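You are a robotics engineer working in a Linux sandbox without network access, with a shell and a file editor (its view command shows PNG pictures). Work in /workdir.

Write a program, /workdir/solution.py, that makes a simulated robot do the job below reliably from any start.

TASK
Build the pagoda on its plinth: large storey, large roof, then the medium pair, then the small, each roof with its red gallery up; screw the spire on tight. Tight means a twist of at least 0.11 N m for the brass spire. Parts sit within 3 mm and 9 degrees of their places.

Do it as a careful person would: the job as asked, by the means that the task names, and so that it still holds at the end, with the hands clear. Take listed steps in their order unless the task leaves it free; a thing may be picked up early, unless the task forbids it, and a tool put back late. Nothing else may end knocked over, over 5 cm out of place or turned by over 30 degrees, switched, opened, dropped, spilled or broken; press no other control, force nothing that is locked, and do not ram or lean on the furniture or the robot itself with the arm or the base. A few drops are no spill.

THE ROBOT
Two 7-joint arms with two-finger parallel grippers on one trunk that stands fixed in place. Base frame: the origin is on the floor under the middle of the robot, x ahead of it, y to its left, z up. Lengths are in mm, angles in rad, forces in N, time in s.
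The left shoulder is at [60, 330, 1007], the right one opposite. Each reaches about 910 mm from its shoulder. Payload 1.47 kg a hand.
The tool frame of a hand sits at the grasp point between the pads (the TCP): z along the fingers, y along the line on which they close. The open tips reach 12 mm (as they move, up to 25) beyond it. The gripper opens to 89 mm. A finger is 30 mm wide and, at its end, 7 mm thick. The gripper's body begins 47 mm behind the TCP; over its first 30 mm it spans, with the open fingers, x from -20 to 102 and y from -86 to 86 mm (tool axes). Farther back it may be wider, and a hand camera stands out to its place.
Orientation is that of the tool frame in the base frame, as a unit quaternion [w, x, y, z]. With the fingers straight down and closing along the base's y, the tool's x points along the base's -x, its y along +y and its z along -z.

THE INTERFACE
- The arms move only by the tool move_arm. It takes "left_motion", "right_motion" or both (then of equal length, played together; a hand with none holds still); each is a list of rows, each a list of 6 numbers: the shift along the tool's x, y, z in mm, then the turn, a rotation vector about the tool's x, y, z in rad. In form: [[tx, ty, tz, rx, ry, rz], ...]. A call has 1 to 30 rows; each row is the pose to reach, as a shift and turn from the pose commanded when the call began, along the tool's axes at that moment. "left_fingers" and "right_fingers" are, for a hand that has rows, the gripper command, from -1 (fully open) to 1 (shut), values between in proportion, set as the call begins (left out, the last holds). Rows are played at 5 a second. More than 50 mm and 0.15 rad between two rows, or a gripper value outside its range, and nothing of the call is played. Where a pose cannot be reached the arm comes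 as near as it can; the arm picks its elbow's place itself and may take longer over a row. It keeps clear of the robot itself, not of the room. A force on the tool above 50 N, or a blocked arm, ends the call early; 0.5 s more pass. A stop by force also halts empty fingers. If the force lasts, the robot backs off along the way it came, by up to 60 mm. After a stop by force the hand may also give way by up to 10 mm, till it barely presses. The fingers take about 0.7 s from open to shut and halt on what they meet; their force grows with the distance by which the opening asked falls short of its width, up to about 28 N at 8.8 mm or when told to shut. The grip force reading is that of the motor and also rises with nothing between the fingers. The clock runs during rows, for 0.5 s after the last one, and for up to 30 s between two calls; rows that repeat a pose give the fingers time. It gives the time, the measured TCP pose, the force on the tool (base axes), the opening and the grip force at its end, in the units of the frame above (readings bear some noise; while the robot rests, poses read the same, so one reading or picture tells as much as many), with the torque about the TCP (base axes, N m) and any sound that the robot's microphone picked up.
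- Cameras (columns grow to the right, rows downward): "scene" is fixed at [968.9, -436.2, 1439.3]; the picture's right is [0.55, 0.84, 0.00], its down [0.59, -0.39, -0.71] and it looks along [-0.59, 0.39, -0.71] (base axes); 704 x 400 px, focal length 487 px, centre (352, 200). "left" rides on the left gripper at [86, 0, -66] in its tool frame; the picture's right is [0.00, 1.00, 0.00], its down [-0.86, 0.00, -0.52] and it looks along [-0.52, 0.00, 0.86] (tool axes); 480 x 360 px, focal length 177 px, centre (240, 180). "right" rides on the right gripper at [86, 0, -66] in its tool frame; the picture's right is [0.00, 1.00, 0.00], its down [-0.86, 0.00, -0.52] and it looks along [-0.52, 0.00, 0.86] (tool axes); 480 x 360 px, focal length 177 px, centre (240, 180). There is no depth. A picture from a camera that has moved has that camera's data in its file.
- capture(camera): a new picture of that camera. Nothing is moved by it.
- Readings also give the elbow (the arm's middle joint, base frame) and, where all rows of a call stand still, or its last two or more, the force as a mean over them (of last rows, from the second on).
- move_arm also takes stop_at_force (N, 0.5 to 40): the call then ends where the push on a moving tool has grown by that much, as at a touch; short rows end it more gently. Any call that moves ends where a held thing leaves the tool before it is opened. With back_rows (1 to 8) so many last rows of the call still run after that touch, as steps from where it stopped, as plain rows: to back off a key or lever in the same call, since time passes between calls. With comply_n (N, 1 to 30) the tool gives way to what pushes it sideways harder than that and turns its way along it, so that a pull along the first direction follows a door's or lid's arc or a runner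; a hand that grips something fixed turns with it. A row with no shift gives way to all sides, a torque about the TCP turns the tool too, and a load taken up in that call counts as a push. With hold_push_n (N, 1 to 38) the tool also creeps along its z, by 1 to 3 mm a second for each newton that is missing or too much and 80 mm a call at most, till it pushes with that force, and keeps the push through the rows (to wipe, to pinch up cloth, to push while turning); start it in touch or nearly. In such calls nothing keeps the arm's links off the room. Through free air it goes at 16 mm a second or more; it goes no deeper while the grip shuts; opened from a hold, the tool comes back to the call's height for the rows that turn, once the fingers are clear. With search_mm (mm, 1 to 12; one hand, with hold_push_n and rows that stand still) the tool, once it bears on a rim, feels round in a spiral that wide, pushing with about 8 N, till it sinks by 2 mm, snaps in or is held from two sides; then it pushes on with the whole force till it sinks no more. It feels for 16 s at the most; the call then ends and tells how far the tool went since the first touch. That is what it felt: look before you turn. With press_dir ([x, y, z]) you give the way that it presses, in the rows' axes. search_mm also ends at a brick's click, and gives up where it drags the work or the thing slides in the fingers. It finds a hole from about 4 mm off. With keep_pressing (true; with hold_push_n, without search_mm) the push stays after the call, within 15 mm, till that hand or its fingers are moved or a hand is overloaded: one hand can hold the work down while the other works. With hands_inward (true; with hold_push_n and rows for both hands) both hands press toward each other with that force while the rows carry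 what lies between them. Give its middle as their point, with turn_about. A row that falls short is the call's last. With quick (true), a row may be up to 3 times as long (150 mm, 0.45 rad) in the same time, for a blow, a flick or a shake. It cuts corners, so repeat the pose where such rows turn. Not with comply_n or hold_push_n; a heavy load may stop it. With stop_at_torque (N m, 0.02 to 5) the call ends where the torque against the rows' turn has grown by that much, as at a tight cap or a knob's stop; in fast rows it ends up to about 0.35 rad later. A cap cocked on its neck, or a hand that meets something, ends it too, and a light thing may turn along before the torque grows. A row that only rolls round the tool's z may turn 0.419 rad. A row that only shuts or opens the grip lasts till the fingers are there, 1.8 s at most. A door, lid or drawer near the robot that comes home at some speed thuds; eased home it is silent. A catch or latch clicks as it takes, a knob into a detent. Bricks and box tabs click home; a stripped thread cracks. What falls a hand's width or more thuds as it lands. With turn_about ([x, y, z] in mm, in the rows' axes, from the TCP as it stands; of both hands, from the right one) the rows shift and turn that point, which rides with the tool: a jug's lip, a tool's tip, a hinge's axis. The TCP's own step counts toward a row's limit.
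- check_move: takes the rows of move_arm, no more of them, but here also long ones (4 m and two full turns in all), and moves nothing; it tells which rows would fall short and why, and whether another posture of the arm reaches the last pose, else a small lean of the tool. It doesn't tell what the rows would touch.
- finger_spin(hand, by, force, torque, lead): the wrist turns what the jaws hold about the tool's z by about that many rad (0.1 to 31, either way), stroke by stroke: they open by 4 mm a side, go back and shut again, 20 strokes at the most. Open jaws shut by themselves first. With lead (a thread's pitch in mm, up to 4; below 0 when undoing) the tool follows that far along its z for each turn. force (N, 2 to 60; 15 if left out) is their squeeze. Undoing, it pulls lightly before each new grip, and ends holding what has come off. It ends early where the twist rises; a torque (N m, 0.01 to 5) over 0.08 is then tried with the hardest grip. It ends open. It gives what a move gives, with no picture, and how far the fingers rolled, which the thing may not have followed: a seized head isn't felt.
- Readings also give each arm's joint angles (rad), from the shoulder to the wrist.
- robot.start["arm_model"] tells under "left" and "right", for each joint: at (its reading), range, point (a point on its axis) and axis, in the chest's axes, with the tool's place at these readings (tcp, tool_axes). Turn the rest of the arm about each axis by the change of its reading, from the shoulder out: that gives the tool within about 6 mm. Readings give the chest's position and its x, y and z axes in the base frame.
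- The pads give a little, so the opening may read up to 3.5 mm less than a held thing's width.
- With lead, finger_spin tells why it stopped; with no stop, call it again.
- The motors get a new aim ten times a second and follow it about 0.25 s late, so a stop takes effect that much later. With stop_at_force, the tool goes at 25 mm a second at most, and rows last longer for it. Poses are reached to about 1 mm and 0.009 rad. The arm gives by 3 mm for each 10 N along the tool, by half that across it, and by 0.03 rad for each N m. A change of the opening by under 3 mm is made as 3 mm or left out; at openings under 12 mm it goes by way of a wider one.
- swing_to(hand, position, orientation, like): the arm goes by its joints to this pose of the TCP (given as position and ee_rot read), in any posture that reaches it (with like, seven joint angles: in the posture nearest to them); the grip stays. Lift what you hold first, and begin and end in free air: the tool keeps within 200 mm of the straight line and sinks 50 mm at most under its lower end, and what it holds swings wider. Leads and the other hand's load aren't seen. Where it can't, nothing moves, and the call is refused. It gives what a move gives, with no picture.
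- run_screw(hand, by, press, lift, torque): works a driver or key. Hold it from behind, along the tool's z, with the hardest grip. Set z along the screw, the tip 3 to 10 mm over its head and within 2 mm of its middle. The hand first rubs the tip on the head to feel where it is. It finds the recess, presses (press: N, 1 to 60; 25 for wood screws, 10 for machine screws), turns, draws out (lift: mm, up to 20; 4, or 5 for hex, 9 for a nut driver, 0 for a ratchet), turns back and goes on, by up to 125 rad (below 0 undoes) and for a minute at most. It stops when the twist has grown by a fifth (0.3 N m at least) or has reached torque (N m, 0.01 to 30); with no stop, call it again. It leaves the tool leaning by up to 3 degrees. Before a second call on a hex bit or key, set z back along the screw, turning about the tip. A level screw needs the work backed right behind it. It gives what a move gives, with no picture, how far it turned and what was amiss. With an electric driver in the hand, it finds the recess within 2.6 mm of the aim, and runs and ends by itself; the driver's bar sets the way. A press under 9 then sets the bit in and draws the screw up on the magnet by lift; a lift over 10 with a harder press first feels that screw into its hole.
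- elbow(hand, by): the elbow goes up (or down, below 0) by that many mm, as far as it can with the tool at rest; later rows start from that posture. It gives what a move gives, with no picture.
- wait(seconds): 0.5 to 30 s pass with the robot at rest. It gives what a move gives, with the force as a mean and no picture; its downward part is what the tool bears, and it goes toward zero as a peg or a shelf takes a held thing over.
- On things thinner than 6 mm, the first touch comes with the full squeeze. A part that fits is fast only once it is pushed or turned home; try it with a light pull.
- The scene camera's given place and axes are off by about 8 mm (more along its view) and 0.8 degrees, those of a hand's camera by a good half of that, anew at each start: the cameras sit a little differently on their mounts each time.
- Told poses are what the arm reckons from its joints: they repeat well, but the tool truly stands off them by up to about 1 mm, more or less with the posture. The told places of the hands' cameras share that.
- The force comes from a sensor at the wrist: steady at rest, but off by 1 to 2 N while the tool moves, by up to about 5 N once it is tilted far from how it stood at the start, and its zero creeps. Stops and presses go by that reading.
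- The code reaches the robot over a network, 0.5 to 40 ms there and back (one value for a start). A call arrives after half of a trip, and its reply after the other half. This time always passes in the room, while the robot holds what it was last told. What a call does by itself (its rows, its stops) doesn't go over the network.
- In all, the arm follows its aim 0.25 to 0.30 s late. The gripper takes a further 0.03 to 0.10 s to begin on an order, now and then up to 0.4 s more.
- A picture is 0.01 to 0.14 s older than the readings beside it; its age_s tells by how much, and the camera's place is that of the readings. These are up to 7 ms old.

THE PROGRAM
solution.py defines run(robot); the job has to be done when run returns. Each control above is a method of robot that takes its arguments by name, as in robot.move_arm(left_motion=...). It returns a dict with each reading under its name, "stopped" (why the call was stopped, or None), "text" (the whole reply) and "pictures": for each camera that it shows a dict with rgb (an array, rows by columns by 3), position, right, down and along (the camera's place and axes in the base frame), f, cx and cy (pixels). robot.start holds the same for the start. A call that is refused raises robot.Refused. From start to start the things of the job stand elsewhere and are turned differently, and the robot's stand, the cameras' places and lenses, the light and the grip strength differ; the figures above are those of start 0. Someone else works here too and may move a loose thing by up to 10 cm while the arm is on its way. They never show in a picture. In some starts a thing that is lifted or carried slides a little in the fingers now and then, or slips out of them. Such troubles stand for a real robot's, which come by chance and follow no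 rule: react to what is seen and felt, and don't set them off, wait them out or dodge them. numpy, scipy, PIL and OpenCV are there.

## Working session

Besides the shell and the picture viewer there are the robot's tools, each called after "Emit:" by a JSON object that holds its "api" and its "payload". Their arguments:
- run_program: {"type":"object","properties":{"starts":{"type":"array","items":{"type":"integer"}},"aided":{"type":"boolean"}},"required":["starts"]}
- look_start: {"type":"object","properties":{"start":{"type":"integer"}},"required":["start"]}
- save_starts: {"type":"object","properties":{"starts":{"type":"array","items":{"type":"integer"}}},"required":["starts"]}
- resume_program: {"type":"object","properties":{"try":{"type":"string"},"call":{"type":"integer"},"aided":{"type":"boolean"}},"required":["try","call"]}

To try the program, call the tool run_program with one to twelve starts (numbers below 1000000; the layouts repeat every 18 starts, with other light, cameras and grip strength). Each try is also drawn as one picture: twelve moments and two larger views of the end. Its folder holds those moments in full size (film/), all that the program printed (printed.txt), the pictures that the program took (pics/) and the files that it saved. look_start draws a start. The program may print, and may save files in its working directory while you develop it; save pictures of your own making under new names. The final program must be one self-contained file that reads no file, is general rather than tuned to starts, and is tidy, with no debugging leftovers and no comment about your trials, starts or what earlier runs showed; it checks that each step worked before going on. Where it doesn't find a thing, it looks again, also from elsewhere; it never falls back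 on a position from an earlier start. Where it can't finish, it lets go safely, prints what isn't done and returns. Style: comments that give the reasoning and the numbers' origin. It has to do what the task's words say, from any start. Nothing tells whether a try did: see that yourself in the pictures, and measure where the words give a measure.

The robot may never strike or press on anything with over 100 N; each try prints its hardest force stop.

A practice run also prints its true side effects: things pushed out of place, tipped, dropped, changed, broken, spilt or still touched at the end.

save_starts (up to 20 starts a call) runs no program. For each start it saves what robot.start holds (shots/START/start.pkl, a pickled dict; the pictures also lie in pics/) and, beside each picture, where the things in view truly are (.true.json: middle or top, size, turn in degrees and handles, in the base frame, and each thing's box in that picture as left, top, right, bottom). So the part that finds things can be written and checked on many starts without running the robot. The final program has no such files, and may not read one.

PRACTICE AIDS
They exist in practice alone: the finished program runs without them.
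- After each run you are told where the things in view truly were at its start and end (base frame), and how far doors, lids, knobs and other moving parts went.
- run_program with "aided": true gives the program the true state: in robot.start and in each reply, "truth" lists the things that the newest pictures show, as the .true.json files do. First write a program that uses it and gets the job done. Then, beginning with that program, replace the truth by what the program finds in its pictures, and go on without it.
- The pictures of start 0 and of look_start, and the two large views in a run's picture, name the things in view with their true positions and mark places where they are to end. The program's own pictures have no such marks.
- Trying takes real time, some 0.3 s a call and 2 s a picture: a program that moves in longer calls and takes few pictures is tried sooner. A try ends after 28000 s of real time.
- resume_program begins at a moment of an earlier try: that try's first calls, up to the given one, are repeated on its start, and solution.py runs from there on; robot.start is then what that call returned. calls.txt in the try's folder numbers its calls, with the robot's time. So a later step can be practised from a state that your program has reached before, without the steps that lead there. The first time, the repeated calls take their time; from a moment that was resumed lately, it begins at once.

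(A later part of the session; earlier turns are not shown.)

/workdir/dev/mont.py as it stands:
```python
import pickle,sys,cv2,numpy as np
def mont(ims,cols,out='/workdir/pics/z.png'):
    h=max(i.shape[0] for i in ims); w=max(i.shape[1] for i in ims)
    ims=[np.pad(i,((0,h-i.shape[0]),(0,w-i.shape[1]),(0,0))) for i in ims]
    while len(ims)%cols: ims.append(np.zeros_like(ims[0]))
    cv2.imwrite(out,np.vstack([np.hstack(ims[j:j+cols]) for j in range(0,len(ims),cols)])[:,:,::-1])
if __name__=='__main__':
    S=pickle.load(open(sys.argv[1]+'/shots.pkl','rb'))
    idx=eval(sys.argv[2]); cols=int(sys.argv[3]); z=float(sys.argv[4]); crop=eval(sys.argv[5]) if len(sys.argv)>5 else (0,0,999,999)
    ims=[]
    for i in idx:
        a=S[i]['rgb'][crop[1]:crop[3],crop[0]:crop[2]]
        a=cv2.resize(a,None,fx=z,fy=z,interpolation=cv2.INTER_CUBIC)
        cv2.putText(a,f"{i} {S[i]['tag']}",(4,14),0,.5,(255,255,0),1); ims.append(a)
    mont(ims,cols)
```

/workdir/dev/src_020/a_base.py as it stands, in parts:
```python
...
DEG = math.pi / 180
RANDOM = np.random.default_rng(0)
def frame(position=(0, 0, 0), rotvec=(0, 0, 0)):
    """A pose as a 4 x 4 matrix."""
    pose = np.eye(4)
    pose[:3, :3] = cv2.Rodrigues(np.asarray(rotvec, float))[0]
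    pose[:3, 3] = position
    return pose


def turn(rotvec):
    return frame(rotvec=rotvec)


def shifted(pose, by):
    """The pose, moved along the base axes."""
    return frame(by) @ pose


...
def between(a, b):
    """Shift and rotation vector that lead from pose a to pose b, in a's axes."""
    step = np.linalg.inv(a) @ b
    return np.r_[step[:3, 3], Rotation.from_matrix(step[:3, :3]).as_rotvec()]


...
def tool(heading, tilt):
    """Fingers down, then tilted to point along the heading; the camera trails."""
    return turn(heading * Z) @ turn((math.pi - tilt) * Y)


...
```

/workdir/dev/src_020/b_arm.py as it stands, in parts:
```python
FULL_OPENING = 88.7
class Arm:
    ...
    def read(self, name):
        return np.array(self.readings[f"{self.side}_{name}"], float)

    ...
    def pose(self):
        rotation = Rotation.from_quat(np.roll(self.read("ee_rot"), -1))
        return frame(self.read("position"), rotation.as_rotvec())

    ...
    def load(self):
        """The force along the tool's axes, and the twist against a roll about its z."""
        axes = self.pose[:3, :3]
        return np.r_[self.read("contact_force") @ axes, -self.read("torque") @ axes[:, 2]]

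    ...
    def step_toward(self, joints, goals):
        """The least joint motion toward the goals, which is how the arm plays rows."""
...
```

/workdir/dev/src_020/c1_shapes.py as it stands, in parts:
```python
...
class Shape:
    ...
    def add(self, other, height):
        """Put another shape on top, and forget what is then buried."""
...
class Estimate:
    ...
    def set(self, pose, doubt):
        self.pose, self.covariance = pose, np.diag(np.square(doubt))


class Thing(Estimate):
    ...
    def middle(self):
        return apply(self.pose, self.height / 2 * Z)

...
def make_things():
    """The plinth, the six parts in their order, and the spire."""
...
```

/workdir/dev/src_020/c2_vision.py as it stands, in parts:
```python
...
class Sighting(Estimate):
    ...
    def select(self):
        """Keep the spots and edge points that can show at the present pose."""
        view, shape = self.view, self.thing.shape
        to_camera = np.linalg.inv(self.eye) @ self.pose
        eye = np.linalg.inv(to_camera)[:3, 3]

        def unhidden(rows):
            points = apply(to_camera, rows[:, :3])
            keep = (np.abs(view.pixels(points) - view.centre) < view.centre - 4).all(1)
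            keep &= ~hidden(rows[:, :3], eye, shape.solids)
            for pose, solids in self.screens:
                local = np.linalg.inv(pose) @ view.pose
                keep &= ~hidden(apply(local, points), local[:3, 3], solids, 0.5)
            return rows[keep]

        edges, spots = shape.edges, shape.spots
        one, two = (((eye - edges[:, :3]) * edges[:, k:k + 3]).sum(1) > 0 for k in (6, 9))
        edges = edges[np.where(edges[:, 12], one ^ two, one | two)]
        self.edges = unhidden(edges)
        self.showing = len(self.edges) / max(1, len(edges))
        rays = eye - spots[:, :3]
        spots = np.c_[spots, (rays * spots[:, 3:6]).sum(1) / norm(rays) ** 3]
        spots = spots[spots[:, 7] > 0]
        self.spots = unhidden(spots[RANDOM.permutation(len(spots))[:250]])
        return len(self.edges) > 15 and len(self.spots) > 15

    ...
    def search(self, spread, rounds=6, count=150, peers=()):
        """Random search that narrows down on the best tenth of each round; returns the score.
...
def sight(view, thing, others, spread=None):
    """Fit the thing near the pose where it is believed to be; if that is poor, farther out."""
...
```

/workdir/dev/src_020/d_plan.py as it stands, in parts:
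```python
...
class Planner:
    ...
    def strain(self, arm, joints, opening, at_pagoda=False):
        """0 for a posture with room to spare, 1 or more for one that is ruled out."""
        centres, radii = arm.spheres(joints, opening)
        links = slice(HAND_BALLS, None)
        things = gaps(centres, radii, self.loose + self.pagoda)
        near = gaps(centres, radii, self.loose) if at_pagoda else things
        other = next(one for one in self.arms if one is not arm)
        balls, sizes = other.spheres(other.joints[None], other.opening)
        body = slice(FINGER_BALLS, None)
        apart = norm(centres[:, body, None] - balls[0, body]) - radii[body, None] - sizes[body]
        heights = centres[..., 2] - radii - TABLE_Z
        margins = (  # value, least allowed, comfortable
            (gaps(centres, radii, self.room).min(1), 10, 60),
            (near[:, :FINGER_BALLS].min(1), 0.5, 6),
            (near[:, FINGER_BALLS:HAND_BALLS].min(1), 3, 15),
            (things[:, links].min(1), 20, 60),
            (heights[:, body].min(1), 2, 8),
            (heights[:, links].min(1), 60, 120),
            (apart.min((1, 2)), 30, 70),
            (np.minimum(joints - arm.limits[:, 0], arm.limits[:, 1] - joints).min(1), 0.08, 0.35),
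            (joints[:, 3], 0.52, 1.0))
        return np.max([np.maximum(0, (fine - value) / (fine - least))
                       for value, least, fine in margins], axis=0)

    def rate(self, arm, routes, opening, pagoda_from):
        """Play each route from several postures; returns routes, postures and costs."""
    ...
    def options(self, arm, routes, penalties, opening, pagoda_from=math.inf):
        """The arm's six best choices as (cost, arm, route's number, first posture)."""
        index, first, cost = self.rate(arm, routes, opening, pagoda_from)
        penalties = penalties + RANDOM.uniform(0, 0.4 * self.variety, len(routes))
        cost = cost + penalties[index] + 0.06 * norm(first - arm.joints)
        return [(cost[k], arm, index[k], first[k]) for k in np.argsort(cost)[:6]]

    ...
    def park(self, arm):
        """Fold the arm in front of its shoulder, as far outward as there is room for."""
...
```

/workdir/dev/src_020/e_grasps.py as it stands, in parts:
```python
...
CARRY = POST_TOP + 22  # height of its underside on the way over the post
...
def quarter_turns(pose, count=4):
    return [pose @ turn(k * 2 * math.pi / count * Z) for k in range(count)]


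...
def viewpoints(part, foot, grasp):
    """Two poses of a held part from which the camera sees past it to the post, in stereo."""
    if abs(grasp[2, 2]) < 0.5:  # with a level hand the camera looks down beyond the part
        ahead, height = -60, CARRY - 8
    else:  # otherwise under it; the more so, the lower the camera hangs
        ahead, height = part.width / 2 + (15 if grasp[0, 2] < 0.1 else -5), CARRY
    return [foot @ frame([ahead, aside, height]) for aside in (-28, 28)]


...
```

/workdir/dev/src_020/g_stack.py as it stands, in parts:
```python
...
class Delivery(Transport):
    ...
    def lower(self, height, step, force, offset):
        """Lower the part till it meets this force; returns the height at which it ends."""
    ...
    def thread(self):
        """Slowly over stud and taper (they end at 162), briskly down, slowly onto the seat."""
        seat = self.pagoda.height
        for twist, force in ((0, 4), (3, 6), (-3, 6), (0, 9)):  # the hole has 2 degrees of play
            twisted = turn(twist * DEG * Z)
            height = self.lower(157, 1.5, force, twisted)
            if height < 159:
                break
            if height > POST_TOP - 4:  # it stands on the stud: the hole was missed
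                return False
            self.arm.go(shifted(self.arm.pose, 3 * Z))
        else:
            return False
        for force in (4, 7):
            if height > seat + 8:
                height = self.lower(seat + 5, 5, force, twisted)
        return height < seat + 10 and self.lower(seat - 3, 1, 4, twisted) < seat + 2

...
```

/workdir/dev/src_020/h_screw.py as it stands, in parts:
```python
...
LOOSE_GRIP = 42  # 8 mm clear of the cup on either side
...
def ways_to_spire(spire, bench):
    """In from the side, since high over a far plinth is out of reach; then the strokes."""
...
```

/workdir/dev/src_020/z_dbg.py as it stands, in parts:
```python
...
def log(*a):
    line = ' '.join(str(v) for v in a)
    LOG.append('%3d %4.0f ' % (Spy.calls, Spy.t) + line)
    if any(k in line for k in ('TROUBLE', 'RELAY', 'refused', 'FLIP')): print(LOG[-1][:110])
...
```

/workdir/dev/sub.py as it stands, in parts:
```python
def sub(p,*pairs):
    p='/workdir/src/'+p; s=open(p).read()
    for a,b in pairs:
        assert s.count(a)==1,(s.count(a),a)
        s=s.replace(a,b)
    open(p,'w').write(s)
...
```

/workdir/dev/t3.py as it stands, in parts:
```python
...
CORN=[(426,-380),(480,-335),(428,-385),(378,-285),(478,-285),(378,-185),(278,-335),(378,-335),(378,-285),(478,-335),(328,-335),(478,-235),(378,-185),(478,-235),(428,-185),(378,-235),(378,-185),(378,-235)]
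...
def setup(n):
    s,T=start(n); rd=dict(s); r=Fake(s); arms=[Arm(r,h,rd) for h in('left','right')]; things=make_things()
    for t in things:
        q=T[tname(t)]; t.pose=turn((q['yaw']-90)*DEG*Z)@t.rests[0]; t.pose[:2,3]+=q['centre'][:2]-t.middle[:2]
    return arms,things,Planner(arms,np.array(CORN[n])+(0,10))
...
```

View /workdir/pics/z.png

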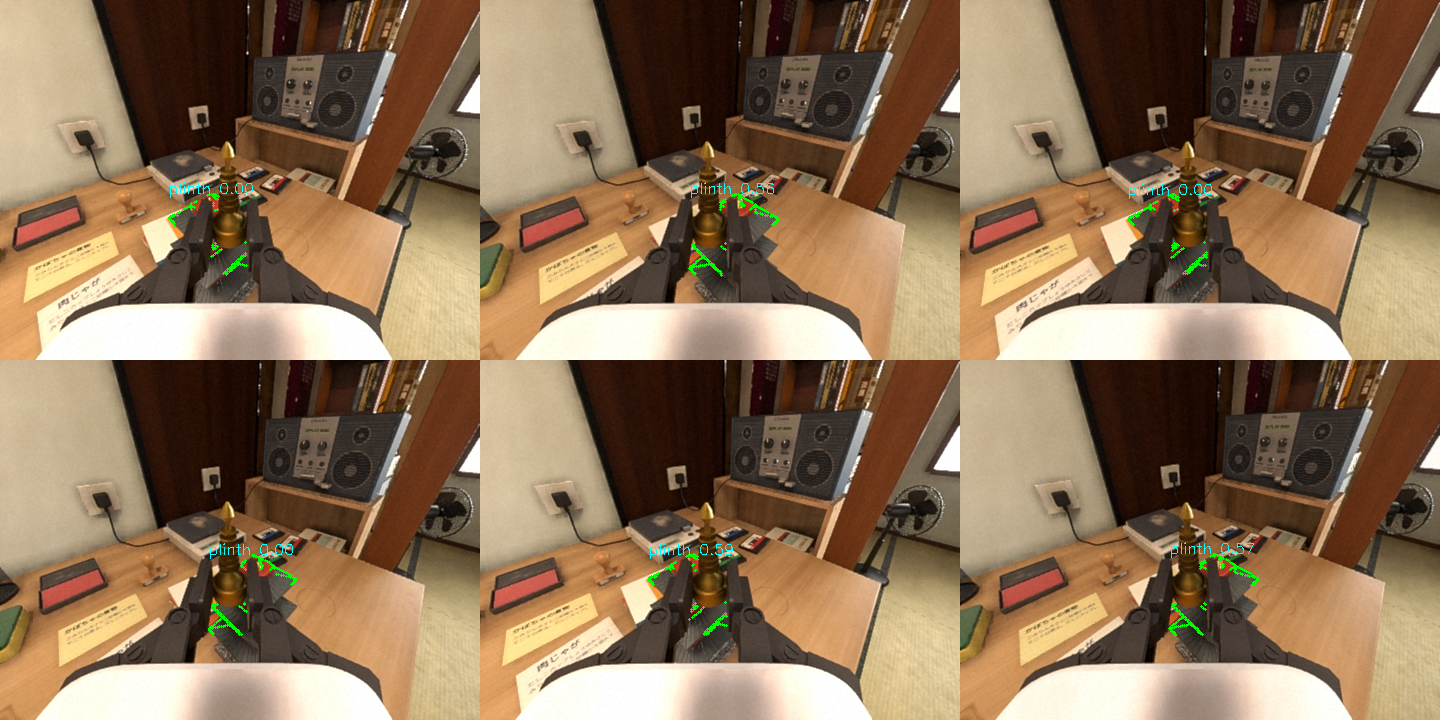

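```bash
cd /workdir && python3 - <<'EOF'
import glob,re
n=0
for f in sorted(glob.glob('runs/01[689]_*/log.txt')+glob.glob('runs/020_*/log.txt')):
    L=open(f).read().split('\n'); seq=[]; last={}
    for l in L:
        m=re.search(r'saw (\w+ ?\w*) \[.*err \[(.*?)\]',l)
        if m: last['p' if 'plinth' in m.group(1) else 'x']=(m.group(1),[float(x) for x in m.group(2).split()])
        m=re.search(r'lower 157 -> (\S+) (.*)',l)
        if m: seq.append(m.group(1)+re.sub(r'\s+',' ',m.group(2))); info=(last['x'][0],[round(a-b,1) for a,b in zip(last['x'][1],last['p'][1])][:2])
        elif seq:
            n+=1
            if len(seq)>1 or float(seq[0].split('[')[0])>159: print(f[5:-8],l[:4],*info,*seq)
            seq=[]
print(n)
EOF
awk '$1>=205 && $1<=230' runs/020_start26/log.txt | cut -c1-150; grep -h 'lower 177' runs/018_*/log.txt runs/020_*/log.txt | awk '{printf "%s:%s ", $1,$6}'
```

```text
016_start13  34  large storey [0.8, 1.1] 166.7[ 0.1 0.5 -0.5] 157.3[ 0.3 0.8 -0.4]
016_start13  84  medium storey [-0.4, 1.3] 167.0[-0.2 0.6 -0.3] 168.3[-1.3 0.9 0.5] 158.6[-1.2 1.6 0.6]
016_start4  62  large storey [-0.6, 0.3] 167.6[ 0.4 0.5 -1.2] 167.0[-0.2 0.5 -2.1] 166.7[ 0.8 0.6 -1.4] 166.0[ 0.5 1.1 -2. ]
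016_start4  71  large storey [-1.9, 0.8] 166.4[-0.1 0.9 -2. ] 166.8[ 0.8 0.8 -1.5] 156.8[ 0. 1.1 -0.6]
016_start4  96  large roof [-0.3, 0.5] 166.7[ 0.5 0.8 -1.6] 157.2[ 0.7 1.7 -1.1]
016_start4 127  medium storey [-0.1, 0.2] 167.1[-0.5 1. -0.3] 159.7[-3.1 1.7 4. ] 157.4[-1.4 -0.4 0.3]
018_start10  44  large storey [-0.9, -0.2] 168.0[-1.1 0.2 -0.1] 167.2[-1.1 -0.2 -1. ] 167.5[-0.8 -0.2 -0.9] 167.7[-0.9 0.5 -0.8]
018_start10 100  medium storey [-0.3, 0.4] 167.5[-0.9 0.3 -0.4] 168.4[-0.2 -0.4 -0.5] 156.9[-0.5 0.3 -0.2]
018_start10 126  medium roof [-0.6, 0.1] 167.2[-0.4 -0.1 -0.7] 157.0[-0.3 -0.5 -0.6]
018_start10 152  small storey [-1.1, -0.2] 166.8[ 0. -0.2 -0.8] 156.8[-0.2 0. -0.7]
018_start10 179  small roof [0.1, -0.1] 167.7[-0.5 0.2 -1. ] 167.4[-0.1 -0.3 -0.9] 157.1[ 0.2 -0.4 -0.8]
018_start11  58  large roof [-0.6, 0.5] 166.7[ 0.3 0.5 -0.4] 157.0[0.3 0. 0. ]
018_start16 102  medium storey [0.0, -0.4] 166.7[-0.5 -0.3 -0.3] 157.0[-1. 0. 0.]
018_start16 117  medium storey [-0.9, 0.6] 167.8[-0.8 0.1 0.1] 167.2[-1.2 0.5 -0.7] 157.1[-0.8 0.1 0. ]
018_start16 198  small roof [0.0, 0.3] 167.2[-0.3 0.2 0. ] 156.9[0. 0.2 0.6]
018_start23  84  medium storey [0.2, 0.6] 167.1[-0.2 0.1 -0.6] 157.2[ 0.6 1.5 -0.3]
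018_start3  82  medium storey [-0.5, -0.4] 167.5[-1. 0.6 -0.8] 157.2[-0.5 0.4 -0.2]
018_start6  90  medium storey [0.2, 1.2] 167.7[-0.4 0.4 0. ] 161.1[-0.9 -0.1 -0.2] 157.0[-1.9 -0.4 0.6]
018_start7 147  small storey [-0.6, 0.7] 167.0[-0.7 1. -0.8] 156.6[-0.7 0.1 0.2]
019_start10 402  small roof [0.0, 0.7] 167.4[-0.3 0.2 -0.3] 157.1[ 1.8 1.5 -0.4]
020_start22 183  small roof [-0.5, -0.7] 167.0[-0.2 -0.2 0. ] 157.4[ 0.5 -0.2 0.5]
020_start24 134  small storey [0.1, 0.8] 167.9[-0.3 0.3 0.7] 167.9[-0.2 0.6 0.3] 167.7[0.1 0.6 0.5] 157.2[0.3 1.4 1.2]
020_start24 159  small roof [0.2, 0.6] 167.3[ 0.3 -0.1 0.1] 157.5[0.2 0.3 0.8]
020_start26 141  medium roof [-0.8, 0.5] 167.0[-0.2 -0.5 -1.3] 156.4[-0.2 -0.9 -1. ]
020_start26 235  small storey [-0.6, 0.7] 167.0[-0.9 0.6 0.6] 167.0[-1. 1.1 0.1] 167.2[-0.6 -0.1 0.4] 167.6[-0.9 0.3 1.1]
020_start26 250  small storey [-1.3, 0.8] 167.5[-0.5 0.3 0.8] 167.8[-0.5 -0.4 0.5] 167.1[-1.1 0.6 0.3] 167.1[-0.8 0.3 0.3]
020_start26 261  small storey [-0.3, 1.0] 167.7[-0.9 1.3 1. ] 168.8[-1. 0.8 0.9] 167.1[-0.5 -0.2 0.8] 167.8[-0.8 0.5 0.5]
020_start27  74  large roof [0.7, 0.1] 167.2[ 0. 0. -0.5] 166.4[ 0.2 0.2 -0.7] 156.8[ 0.1 -0.1 -0.3]
020_start27 150  medium roof [-0.1, 0.1] 166.6[0.7 1.3 0.3] 156.4[0.8 1.2 1.2]
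020_start27 200  small roof [-0.8, 0.1] 167.2[-1.7 -0.2 0. ] 156.8[-1.3 -0.5 0.4]
020_start31  60  large roof [0.0, 0.7] 167.5[-0.9 0.4 -1.8] 157.3[-0.9 0.2 -2. ]
020_start31  85  medium storey [-0.2, 0.3] 166.2[-0.9 0. -1.8] 157.6[-1.2 0.3 -0.2]
020_start31 132  medium roof [-1.0, -0.2] 167.3[-0.7 0. -1.8] 167.2[-0.6 0.1 -1.8] 157.2[-2. 0. -1.5]
020_start31 205  small roof [-1.6, 0.7] 166.9[-1.3 0.5 -2.2] 157.0[-0.6 0.4 -1.2]
020_start39  36  large storey [-1.0, 0.2] 167.3[-0.9 -0.5 -0.1] 157.4[-0.8 -1.3 -0.1]
020_start39 155  small roof [1.1, 0.8] 167.0[-0.2 -0.6 0.5] 158.9[1.5 0.4 3. ]
020_start41  36  large storey [-0.8, 0.1] 168.0[-0.4 0.2 -0.5] 157.0[-1.3 -1.3 0.7]
020_start50  80  medium storey [0.0, 0.5] 167.3[ 3. 1.8 -1.1] 156.7[ 2.7 1.7 -1.4]
020_start52 151  small storey [0.3, -0.6] 166.9[-0.2 0.3 -0.3] 166.9[-0.2 0.1 -0.1] 166.9[-0.1 -0.1 -0.4] 156.5[-0.2 -0.2 -0.1]
207
210  377   saw small storey [0.85] res [0.19] moved [-0.7  0.1  0.7] [ 0.  -0.   0.3] err [-1.   0.1  0.5]
212  379   saw small storey [0.85] res [0.19] moved [-0.1 -0.2  0.5] [-0.   0.1 -0. ] err [-1.1 -0.1  0.2]
214  382   grip 35.9 28.0
220  392   saw small storey [0.85] res [0.2] moved [0.8 0.1 0. ] [-0.  -0.3  0. ] err [-0.4  0.9  0.3]
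220  392   saw small storey [0.85] res [0.21] moved [ 0.9  0.1 -0. ] [-0.  -0.1  0. ] err [-0.4  1.   0.2]
220  392   saw plinth [0.69 0.64] res [0.29 0.35] moved [0.1 0.7 0.4] [0.1 0.1 1.2] err [ 0.2  0.3 -0.1]
223  399    lower 157 -> 167.0 [-0.9  0.6  0.6]
225  402    lower 157 -> 167.0 [-1.   1.1  0.1]
227  404    lower 157 -> 167.2 [-0.6 -0.1  0.4]
229  407    lower 157 -> 167.6 [-0.9  0.3  1.1]
201:180.3 191:180.1 189:183.6 191:179.8 173:179.8 220:184.2 222:184.6 224:186.7 226:181.1 175:181.1 194:179.9 213:179.6 171:180.8 190:181.3 198:179.0 231:179.7 209:179.8 182:180.3 374:179.9 228:179.7 227:181.2 179:184.6 181:185.7 183:180.9 188:179.4 195:179.6 367:180.2 199:181.0 
```

```bash
cd /workdir && cat > dev/t13.py <<'EOF'
"""relative aim error (part - post) in the hand's level frame"""
import sys; sys.path.insert(0,'/workdir/dev')
from data import *
import re
R=[]; H={t.name:t for t in make_things()}
for r in sorted(glob.glob(sys.argv[1])):
    try: N=pickle.load(open(r+'/notes.pkl','rb'))
    except Exception: continue
    L=open(r+'/log.txt').read().split('\n'); rr=[]
    for a,b in zip(N,N[1:]):
        if a and b and a[0]['held'] and b[0]['name']=='plinth':
            n=a[0]; c=n['call']; ls=[l for l in L if l.split()[:1]==[str(c)] and ' saw ' in l]
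            if not ls or 'plinth' not in ls[-1] or len(ls)<2: continue
            e=[np.array([float(x) for x in re.search(r'err \[(.*?)\]',l).group(1).split()]) for l in ls[-2:]]
            low=next((l for l in L if 'lower' in l and int(l.split()[0])>c),None)
            y=n['view']['hand'][:3,1]; A=np.array([np.cross(y,Z),y,Z])
            rr.append([*(A@e[0]),*(A@e[1]),n['name']=='spire',float(low.split()[5])>159,'roof' in n['name']])
    rr=np.array(rr); k=rr[:,6]==0; print(r[5:],'part',rr[k,:3].mean(0),'post',rr[k,3:6].mean(0),'rel',(rr[k,:2]-rr[k,3:5]).mean(0),'catch',rr[k,7].sum()); R+=list(rr)
R=np.array(R)
for name,k in (('storey',(R[:,6]==0)&(R[:,8]==0)),('roof',R[:,8]==1),('spire',R[:,6]==1),('catch',(R[:,6]==0)&(R[:,7]==1)),('free',(R[:,6]==0)&(R[:,7]==0))):
    d=R[k,:3]-R[k,3:6]; print(name,k.sum(),'part',R[k,:3].mean(0),'post',R[k,3:6].mean(0),'rel',d.mean(0),d.std(0))
EOF
python3 dev/t13.py 'runs/020_*'
```

```text
020_start19 part [-0.22 -0.03  0.43] post [-0.37 -0.28  0.02] rel [0.15 0.25] catch 0.0
020_start20 part [ 0.57 -0.73  0.22] post [ 0.19 -0.55  0.28] rel [ 0.38 -0.18] catch 0.0
020_start22 part [-0.45  0.29 -0.38] post [-0.21  0.38 -0.6 ] rel [-0.24 -0.08] catch 1.0
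020_start24 part [-0.2   0.47 -0.08] post [-0.05  0.3  -0.47] rel [-0.15  0.17] catch 2.0
020_start26 part [-0.68  0.13  0.26] post [-0.37  0.08 -0.16] rel [-0.31  0.05] catch 4.0
020_start27 part [-0.11 -0.34 -0.25] post [ 0.02 -0.23 -0.62] rel [-0.13 -0.1 ] catch 3.0
020_start31 part [-0.84 -0.08 -0.33] post [-0.36 -0.28 -0.51] rel [-0.48  0.21] catch 4.0
020_start33 part [-0.09  0.06 -0.2 ] post [ 0.06  0.22 -0.55] rel [-0.15 -0.17] catch 0.0
020_start39 part [-1.44 -0.19  0.83] post [-1.43 -0.5   0.02] rel [-0.01  0.31] catch 2.0
020_start41 part [-0.62 -0.01  0.92] post [-0.4   0.08  0.25] rel [-0.22 -0.09] catch 1.0
020_start50 part [-0.65 -0.07  0.68] post [-0.6  -0.23  0.08] rel [-0.05  0.17] catch 1.0
020_start52 part [0.09 0.07 0.15] post [ 0.17  0.03 -0.5 ] rel [-0.08  0.04] catch 1.0
storey 42 part [-0.62 -0.03  0.15] post [-0.29 -0.09 -0.25] rel [-0.34  0.07  0.4 ] [0.65 0.39 0.48]
roof 36 part [-0.17 -0.03  0.21] post [-0.28 -0.06 -0.22] rel [0.11 0.03 0.42] [0.65 0.43 0.51]
spire 12 part [ 0.47 -0.01  0.27] post [ 0.35  0.08 -0.41] rel [ 0.12 -0.09  0.67] [0.95 0.59 0.78]
catch 19 part [-0.78  0.14  0.18] post [-0.27  0.04 -0.39] rel [-0.51  0.1   0.57] [0.64 0.47 0.39]
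free 59 part [-0.3  -0.08  0.18] post [-0.29 -0.12 -0.18] rel [-0.01  0.04  0.36] [0.66 0.39 0.51]
```

View /workdir/runs/020_start26/film.png

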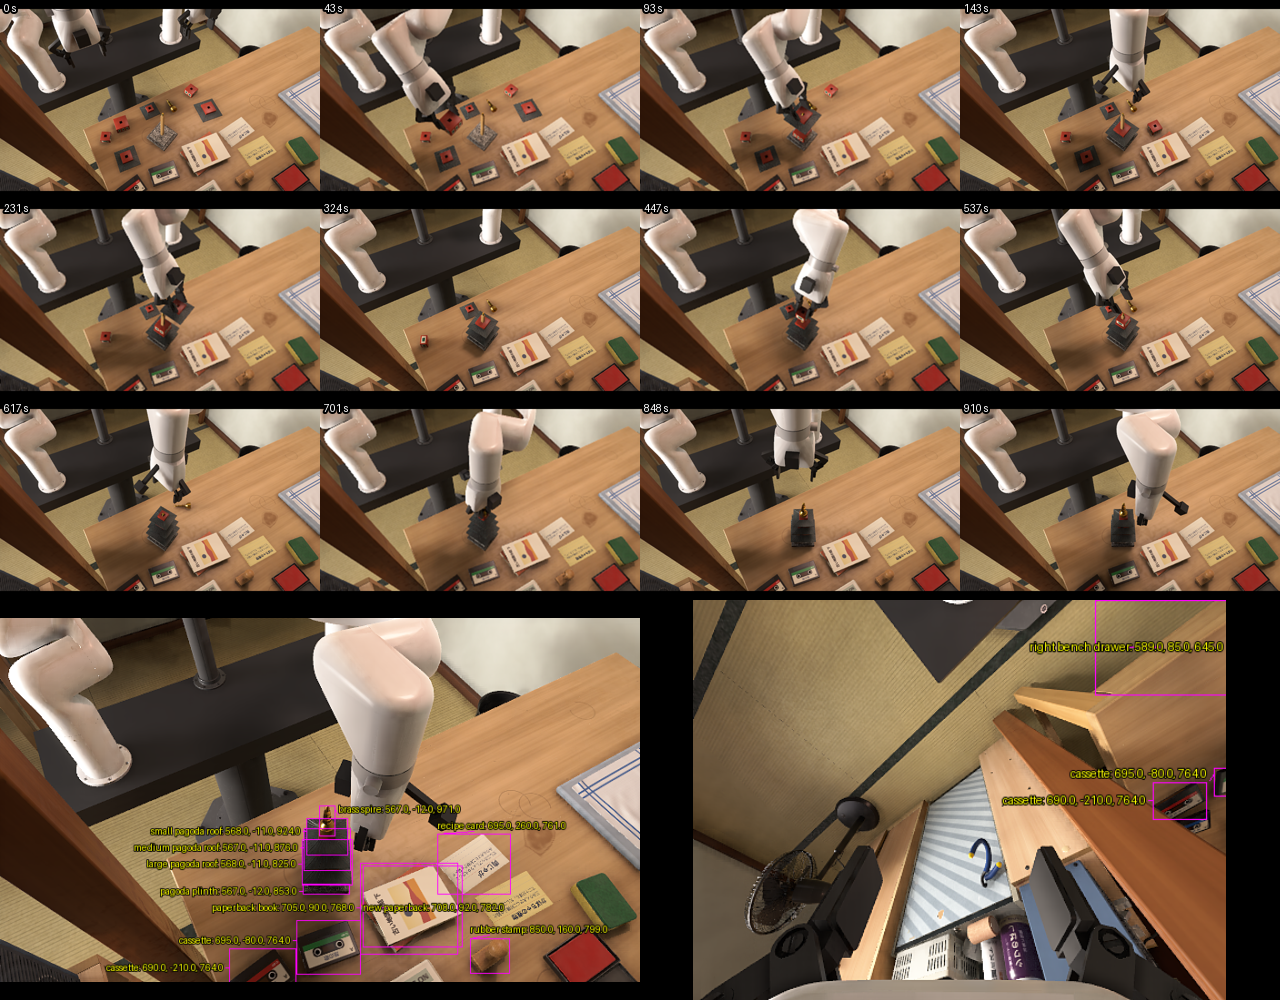

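```bash
cd /workdir && cat dev/t3.py; cat > /tmp/p4.py <<'EOF'
import sys; sys.path.insert(0,'dev')
from sub import *
sub('c2_vision.py',("self.spots = unhidden(spots[RANDOM.permutation(len(spots))[:250]])","self.spots = unhidden(spots[RANDOM.permutation(len(spots))[:800]])[:250]"))
sub('e_grasps.py',("""        ahead, height = -60, CARRY - 8
""","""        ahead, aside, height = -65, 50, CARRY - 8
"""),("ahead, height = part.width / 2 + (15 if grasp[0, 2] < 0.1 else -5), CARRY","ahead, aside, height = part.width / 2 + (15 if grasp[0, 2] < 0.1 else -5), 28, CARRY"),
("frame([ahead, aside, height]) for aside in (-28, 28)]","frame([ahead, side * aside, height]) for side in (-1, 1)]"))
sub('g_stack.py',("""        for twist, force in ((0, 4), (3, 6), (-3, 6), (0, 9)):  # the hole has 2 degrees of play
            twisted = turn(twist * DEG * Z)
            height = self.lower(157, 1.5, force, twisted)
""","""        # The hole has 2 degrees of play, and the aim errs most along the line of sight.
        for twist, ahead, force in ((0, 0, 4), (2, -0.8, 6), (-2, 0.8, 6), (-2, -1.2, 6),
                                    (2, 1.2, 6), (0, 0, 9)):
            offset = frame(ahead * X, twist * DEG * Z)
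            height = self.lower(157, 1.5, force, offset)
"""),("self.lower(seat + 5, 5, force, twisted)","self.lower(seat + 5, 5, force, offset)"),("self.lower(seat - 3, 1, 4, twisted)","self.lower(seat - 3, 1, 4, offset)"))
EOF
python3 /tmp/p4.py
```

```text
import sys; sys.path.insert(0,'/workdir/dev')
import data; from data import *
CORN=[(426,-380),(480,-335),(428,-385),(378,-285),(478,-285),(378,-185),(278,-335),(378,-335),(378,-285),(478,-335),(328,-335),(478,-235),(378,-185),(478,-235),(428,-185),(378,-235),(378,-185),(378,-235)]
class Fake:
    class Refused(Exception): pass
    def __init__(s,st): s.start=st
    def swing_to(s,hand,position,orientation,like): return {'stopped':None,hand+'_position':position,hand+'_ee_rot':orientation,hand+'_joint angles':like}
def setup(n):
    s,T=start(n); rd=dict(s); r=Fake(s); arms=[Arm(r,h,rd) for h in('left','right')]; things=make_things()
    for t in things:
        q=T[tname(t)]; t.pose=turn((q['yaw']-90)*DEG*Z)@t.rests[0]; t.pose[:2,3]+=q['centre'][:2]-t.middle[:2]
    return arms,things,Planner(arms,np.array(CORN[n])+(0,10))
if __name__=='__main__':
  last=[]
  data.log=lambda *a: last.append(a)
  for n in eval(sys.argv[1]):
    arms,(B,*parts),pl=setup(n); out=[]; t0=time.time(); import types; bn=types.SimpleNamespace(pagoda=B,corner=np.array(CORN[n]))
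    pl.park(arms[1]); out.append('park %d %.1f'%(last[-1][2]//6*20,last[-1][3]))
    for i,p in enumerate(parts):
        pl.loose=[q.bounds for q in parts[i+1:]]; pl.pagoda=[(B.pose,[5,5,185])]+[(B.pose,[q.width/2,q.width/2,22+sum(k.height for k in parts[:j])-(12 if q.grip<q.width and j else 0)]) for j,q in enumerate([B]+parts[:i])]
        W=list(ways_to_post(p,bn))
        try:
            arm,c=pl.begin([w[2] for w in W],np.array([w[1] for w in W]),p.grip+SPARE,9); out.append('%s%s %3.0f %.1f'%(arm.side[0].upper(),'H' if c%6==5 else ' ',min(W[c][2][5][:2,3]-bn.corner),last[-1][3]))
        except NoWay: out.append('NONE   ')
        if i<6: B.height+=p.height
    p.pose=B.pose@frame(178*Z); pl.pagoda.append(p.bounds); W=list(ways_to_spire(p,bn))
    try:
        arm,c=pl.begin([w[2] for w in W],[w[1] for w in W],LOOSE_GRIP,1); out.append('%s%-2d %.1f'%(arm.side[0].upper(),c,last[-1][3]))
    except NoWay: out.append('NONE   ')
    print('%2d'%n,' | '.join(out),'%.0fs'%(time.time()-t0),flush=True)
```

```bash
cd /workdir && cat > dev/t14.py <<'EOF'
"""feasibility of a holding hand"""
import sys; sys.path.insert(0,'/workdir/dev')
import data; from data import *
from t3 import *
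import types
data.log=lambda *a: None
rng=np.random.default_rng(int(sys.argv[2]))
for n in eval(sys.argv[1]):
    arms,(B,*parts),pl=setup(n); bn=types.SimpleNamespace(pagoda=B,corner=np.array(CORN[n])); p=parts[6]; i=6
    if int(sys.argv[2]): B.pose=B.pose@turn(rng.uniform(0,1.6)*Z)
    pl.pagoda=[(B.pose,[5,5,185])]+[(B.pose,[q.width/2,q.width/2,22+sum(k.height for k in parts[:j])-(19 if q.grip<q.width and j else 0)]) for j,q in enumerate([B]+parts[:i])]
    B.height=176; p.pose=B.pose@frame(178*Z); pl.pagoda.append(p.bounds); pl.park(arms[1]); pl.park(arms[0])
    S=[w[2] for w in ways_to_spire(p,bn)]; H=[];K=[]
    for top,(k,foot),tilt,roll in itertools.product((155,107),enumerate(quarter_turns(B.pose)),(90,75,60,45),(0,1)):
        hold=foot@frame(top*Z)@tool(0,tilt*DEG)@frame(-10*Z,roll*math.pi*Z); back=hold@frame(-70*Z)
        H.append([shifted(back,(250-top)*Z),back,hold]); K.append((top,round(math.atan2(foot[1,0],foot[0,0])/DEG),tilt,'dn' if roll==0 else 'up'))
    out=[]
    for turner,holder in itertools.permutations(arms):
        o=pl.options(turner,S,np.zeros(len(S)),LOOSE_GRIP,1)
        if not o: out.append(turner.side[0]+' -'); continue
        idx,first,cost=pl.rate(holder,H,FULL_OPENING,1); res=[]; keep=holder.joints; seen=set()
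        for k in np.argsort(cost):
            if idx[k] in seen or len(seen)>=5: continue
            seen.add(idx[k]); j=first[k][None]; r=H[idx[k]]
            for a,b in zip(r,r[1:]):
                for s in np.linspace(0,1,8):
                    w=between(a,b)
                    for _ in range(3): j,_e=holder.step_toward(j,(a@frame(w[:3]*s,w[3:]*s))[None])
            holder.readings[holder.side+'_joint angles']=j[0]
            o2=pl.options(turner,S,np.zeros(len(S)),LOOSE_GRIP,1); res.append('%d/%d/%d%s %.1f>%s'%(*K[idx[k]],cost[k],'%.1f'%o2[0][0] if o2 else 'X'))
        holder.readings[holder.side+'_joint angles']=keep
        out.append('%s %.1f: '%(turner.side[0],o[0][0])+', '.join(res))
    print('%2d'%n,B.middle[:2],'\n    '.join(out),flush=True)
EOF
export OMP_NUM_THREADS=1; sed -i 's/(apart.min((1, 2)), 30, 70)/(apart.min((1, 2)), 15, 50)/' src/d_plan.py; (timeout 500 python3 dev/t14.py "range(0,9)" 0 > /tmp/a0 2>&1 & timeout 500 python3 dev/t14.py "range(9,18)" 0 > /tmp/a1 2>&1; wait); cat /tmp/a0 /tmp/a1
```

```text
 0 [ 603. -128.] l -
    r 0.7: 155/7/75dn 0.0>X, 155/7/75up 0.0>X, 155/7/45up 0.0>X, 155/7/45dn 0.0>X, 155/7/60dn 0.0>X
 1 [682. -41.] l -
    r 3.5: 155/-89/75up 0.0>X, 155/-89/60dn 0.0>X, 155/-89/75dn 0.0>X, 155/-89/60up 0.0>X, 155/-89/45up 0.0>X
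 2 [ 607. -115.] l -
    r 0.7: 155/8/75up 0.0>X, 155/8/75dn 0.0>X, 155/8/60up 0.0>X, 155/8/45dn 0.0>X, 155/-82/75dn 0.0>X
 3 [582. -12.] l 0.7: 155/-5/75up 0.0>X, 155/-5/90dn 0.0>1.3, 155/-5/75dn 0.0>X, 155/-5/45dn 0.0>X, 155/-5/45up 0.0>X
    r 0.7: 155/-95/45up 0.0>X, 155/-95/60up 0.0>X, 155/-95/45dn 0.0>X, 155/-95/60dn 0.0>X, 155/-95/75up 0.0>X
 4 [660.   0.] l 3.2: 155/3/75dn 0.0>X, 155/3/45up 0.0>X, 155/3/75up 0.0>X, 155/3/90dn 0.0>3.2, 155/3/45dn 0.0>X
    r 3.1: 155/-87/60dn 0.0>X, 155/-87/45up 0.0>X, 155/-87/75up 0.0>X, 155/-87/75dn 0.0>X, 155/-87/60up 0.0>X
 5 [578. 150.] l 0.7: 155/92/45up 0.0>X, 155/92/45dn 0.0>X, 155/2/75dn 0.0>X, 155/2/75up 0.0>X, 155/2/45up 0.0>X
    r -
 6 [470. -55.] l 0.7: 155/0/45dn 0.0>X, 155/0/45up 0.0>X, 155/0/75dn 0.1>X, 155/0/75up 0.1>X, 155/0/60up 0.1>X
    r 0.7: 155/-90/75dn 0.0>X, 155/-90/75up 0.0>X, 155/-90/45dn 0.0>X, 155/-90/45up 0.0>X, 155/-90/90dn 0.0>1.3
 7 [ 574. -100.] l 1.0: 155/-72/75up 0.0>X, 155/-72/75dn 0.0>X, 155/-72/60up 0.0>X, 155/-72/60dn 0.0>X, 155/-72/45dn 0.0>X
    r 0.7: 155/18/60up 0.0>X, 155/18/45up 0.0>X, 155/18/60dn 0.0>X, 155/18/45dn 0.0>X, 155/18/75dn 0.0>X
 8 [567. -14.] l 0.7: 155/22/75dn 0.1>X, 155/22/75up 0.1>X, 155/22/45dn 0.1>X, 155/22/45up 0.1>X, 155/22/60dn 0.1>X
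    r 0.7: 155/22/75dn 0.0>X, 155/22/75up 0.0>X, 155/22/45dn 0.0>X, 155/22/45up 0.0>X, 155/22/90up 0.0>X
 9 [ 662. -100.] l -
    r 0.7: 155/-28/45up 0.0>X, 155/-28/45dn 0.0>X, 155/-28/60up 0.0>X, 155/-28/60dn 0.1>X, 107/-28/45up 0.1>X
10 [510. -49.] l 0.7: 155/8/75dn 0.1>X, 155/8/90dn 0.1>1.3, 155/8/45dn 0.1>X, 155/8/75up 0.1>X, 155/8/45up 0.1>X
    r 0.7: 155/8/75dn 0.0>X, 155/8/90up 0.0>X, 155/8/90dn 0.0>1.3, 155/8/75up 0.0>X, 155/8/45up 0.0>X
11 [640.  62.] l 0.7: 155/-6/45up 0.0>X, 155/-6/45dn 0.0>X, 155/-6/75up 0.0>X, 155/-6/75dn 0.0>X, 155/-6/60dn 0.0>X
    r -
12 [577. 120.] l 0.7: 155/-3/75up 0.0>X, 155/-3/75dn 0.0>X, 155/-3/60up 0.0>X, 155/-3/45up 0.0>X, 155/-3/90up 0.0>X
    r 3.3: 155/-93/45dn 0.0>X, 155/-93/60dn 0.0>X, 155/-93/60up 0.0>X, 155/-93/45up 0.0>X, 155/-93/75dn 0.0>X
13 [683.  66.] l 1.6: 155/0/45dn 0.0>X, 155/0/45up 0.0>X, 155/0/75up 0.0>X, 155/0/75dn 0.0>X, 155/0/90up 0.0>X
    r -
14 [623. 217.] l 0.7: 155/90/75dn 0.0>X, 155/90/75up 0.0>X, 155/0/75dn 0.0>X, 155/0/45dn 0.0>X, 155/0/60up 0.0>X
    r -
15 [535.  64.] l 0.7: 155/-6/75up 0.0>X, 155/-6/75dn 0.0>X, 155/-6/90up 0.0>X, 155/-6/90dn 0.0>1.3, 155/-6/45dn 0.0>X
    r 0.7: 155/-96/60up 0.0>X, 155/-96/60dn 0.0>X, 155/-96/75dn 0.0>X, 155/-96/45dn 0.0>X, 155/-96/75up 0.0>X
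16 [559. 119.] l 0.7: 155/5/75dn 0.0>X, 155/5/75up 0.0>X, 155/5/90dn 0.0>1.3, 155/5/90up 0.0>X, 155/5/45dn 0.0>X
    r 1.1: 155/-85/75up 0.0>X, 155/-85/75dn 0.0>X, 155/-85/60dn 0.0>X, 155/-85/90up 0.0>X, 155/-85/90dn 0.0>1.3
17 [580.  23.] l 0.7: 155/2/75up 0.0>X, 155/2/75dn 0.0>X, 155/2/90dn 0.0>1.3, 155/2/90up 0.0>X, 155/2/45dn 0.0>X
    r 0.7: 155/-88/75up 0.0>X, 155/-88/45dn 0.0>X, 155/-88/75dn 0.0>X, 155/-88/60up 0.0>X, 155/-88/60dn 0.0>X
```

```bash
cd /workdir && sed -i 's/for top,(k,foot),tilt,roll in itertools.product((155,107),enumerate(quarter_turns(B.pose)),(90,75,60,45),(0,1)):/for (top,tilt,roll),foot in itertools.product(((150,90,0),(104,90,1),(106,75,0)),quarter_turns(B.pose)):/; s/len(seen)>=5/len(seen)>=4/' dev/t14.py; export OMP_NUM_THREADS=1; (timeout 500 python3 dev/t14.py "range(0,9)" 0 > /tmp/a0 2>&1 & timeout 500 python3 dev/t14.py "range(9,18)" 0 > /tmp/a1 2>&1; wait); cat /tmp/a0 /tmp/a1
```

```text
 0 [ 603. -128.] l -
    r 0.7: 150/7/90dn 0.0>1.1, 150/-83/90dn 0.0>1.1, 106/7/75dn 0.0>1.3, 106/-83/75dn 0.0>1.3
 1 [682. -41.] l -
    r 3.5: 106/-89/75dn 0.0>3.5, 150/1/90dn 0.0>3.5, 106/1/75dn 0.1>3.6, 104/1/90up 0.1>3.6
 2 [ 607. -115.] l -
    r 0.7: 150/8/90dn 0.0>1.0, 150/-82/90dn 0.0>1.0, 106/8/75dn 0.0>1.3, 106/-82/75dn 0.0>1.3
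 3 [582. -12.] l 0.7: 150/-5/90dn 0.0>1.1, 106/-5/75dn 0.1>1.3, 104/-5/90up 0.1>2.3
    r 0.7: 150/-95/90dn 0.0>1.0, 106/-95/75dn 0.0>1.3, 150/-5/90dn 0.0>1.0, 106/-5/75dn 0.1>1.3
 4 [660.   0.] l 3.2: 150/3/90dn 0.0>3.2, 106/3/75dn 0.1>3.2, 104/3/90up 0.1>3.2
    r 3.1: 150/-87/90dn 0.0>3.1, 106/-87/75dn 0.0>3.1, 150/3/90dn 0.0>3.1, 106/3/75dn 0.1>3.1
 5 [578. 150.] l 0.7: 150/2/90dn 0.0>1.1, 106/2/75dn 0.0>1.3, 104/2/90up 0.0>2.3
    r -
 6 [470. -55.] l 0.7: 150/0/90dn 0.1>1.0, 106/0/75dn 0.1>1.3, 104/0/90up 2.4>2.3
    r 0.7: 150/-90/90dn 0.0>1.0, 150/0/90dn 0.0>1.0, 106/-90/75dn 0.1>1.3, 106/0/75dn 0.1>1.3
 7 [ 574. -100.] l 1.0: 106/-72/75dn 0.0>1.5, 150/-72/90dn 0.1>1.2, 104/-72/90up 0.8>2.4, 106/18/75dn 2.0>1.3
    r 0.7: 150/18/90dn 0.0>1.0, 106/18/75dn 0.0>1.3, 150/-72/90dn 0.0>1.0, 104/18/90up 0.1>2.3
 8 [567. -14.] l 0.7: 150/22/90dn 0.4>1.1, 106/22/75dn 0.8>1.3
    r 0.7: 150/22/90dn 0.0>1.1, 106/22/75dn 0.0>1.3, 150/-68/90dn 0.0>1.0, 104/22/90up 0.0>2.3
 9 [ 662. -100.] l -
    r 0.7: 106/-28/75dn 2.3>1.4, 150/-28/90dn 3.3>1.1
10 [510. -49.] l 0.7: 150/8/90dn 0.1>1.0, 106/8/75dn 0.1>1.3
    r 0.7: 150/8/90dn 0.0>1.0, 150/-82/90dn 0.0>1.0, 106/8/75dn 0.0>1.3, 104/8/90up 0.0>2.3
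11 [640.  62.] l 0.7: 150/-6/90dn 0.0>1.3, 104/-6/90up 0.0>2.4, 106/-6/75dn 0.0>1.4
    r -
12 [577. 120.] l 0.7: 150/-3/90dn 0.0>1.1, 106/-3/75dn 0.0>1.3, 104/-3/90up 0.0>2.3
    r 3.3: 150/-93/90dn 0.0>3.3, 106/-93/75dn 0.0>3.3, 150/-3/90dn 0.1>3.3, 106/-3/75dn 0.1>3.3
13 [683.  66.] l 1.6: 150/0/90dn 0.0>1.7, 106/0/75dn 0.1>1.7, 104/0/90up 0.1>3.0
    r -
14 [623. 217.] l 0.7: 150/0/90dn 0.0>1.1, 106/0/75dn 0.0>1.3, 104/0/90up 0.1>2.3, 106/90/75dn 0.1>1.3
    r -
15 [535.  64.] l 0.7: 150/-6/90dn 0.0>1.0, 106/-6/75dn 0.0>1.3, 104/-6/90up 0.1>2.3
    r 0.7: 150/-96/90dn 0.0>1.0, 106/-96/75dn 0.0>1.2, 150/-6/90dn 0.1>1.0, 106/-6/75dn 0.1>1.2
16 [559. 119.] l 0.7: 150/5/90dn 0.0>1.0, 106/5/75dn 0.1>1.3, 104/5/90up 0.1>2.3
    r 1.1: 150/-85/90dn 0.0>1.1, 106/-85/75dn 0.0>1.3, 150/5/90dn 0.1>1.1, 106/5/75dn 0.1>1.3
17 [580.  23.] l 0.7: 150/2/90dn 0.0>1.0, 106/2/75dn 0.1>1.3, 104/2/90up 0.1>2.3
    r 0.7: 150/-88/90dn 0.0>1.0, 106/-88/75dn 0.0>1.3, 150/2/90dn 0.0>1.0, 106/2/75dn 0.1>1.3
```

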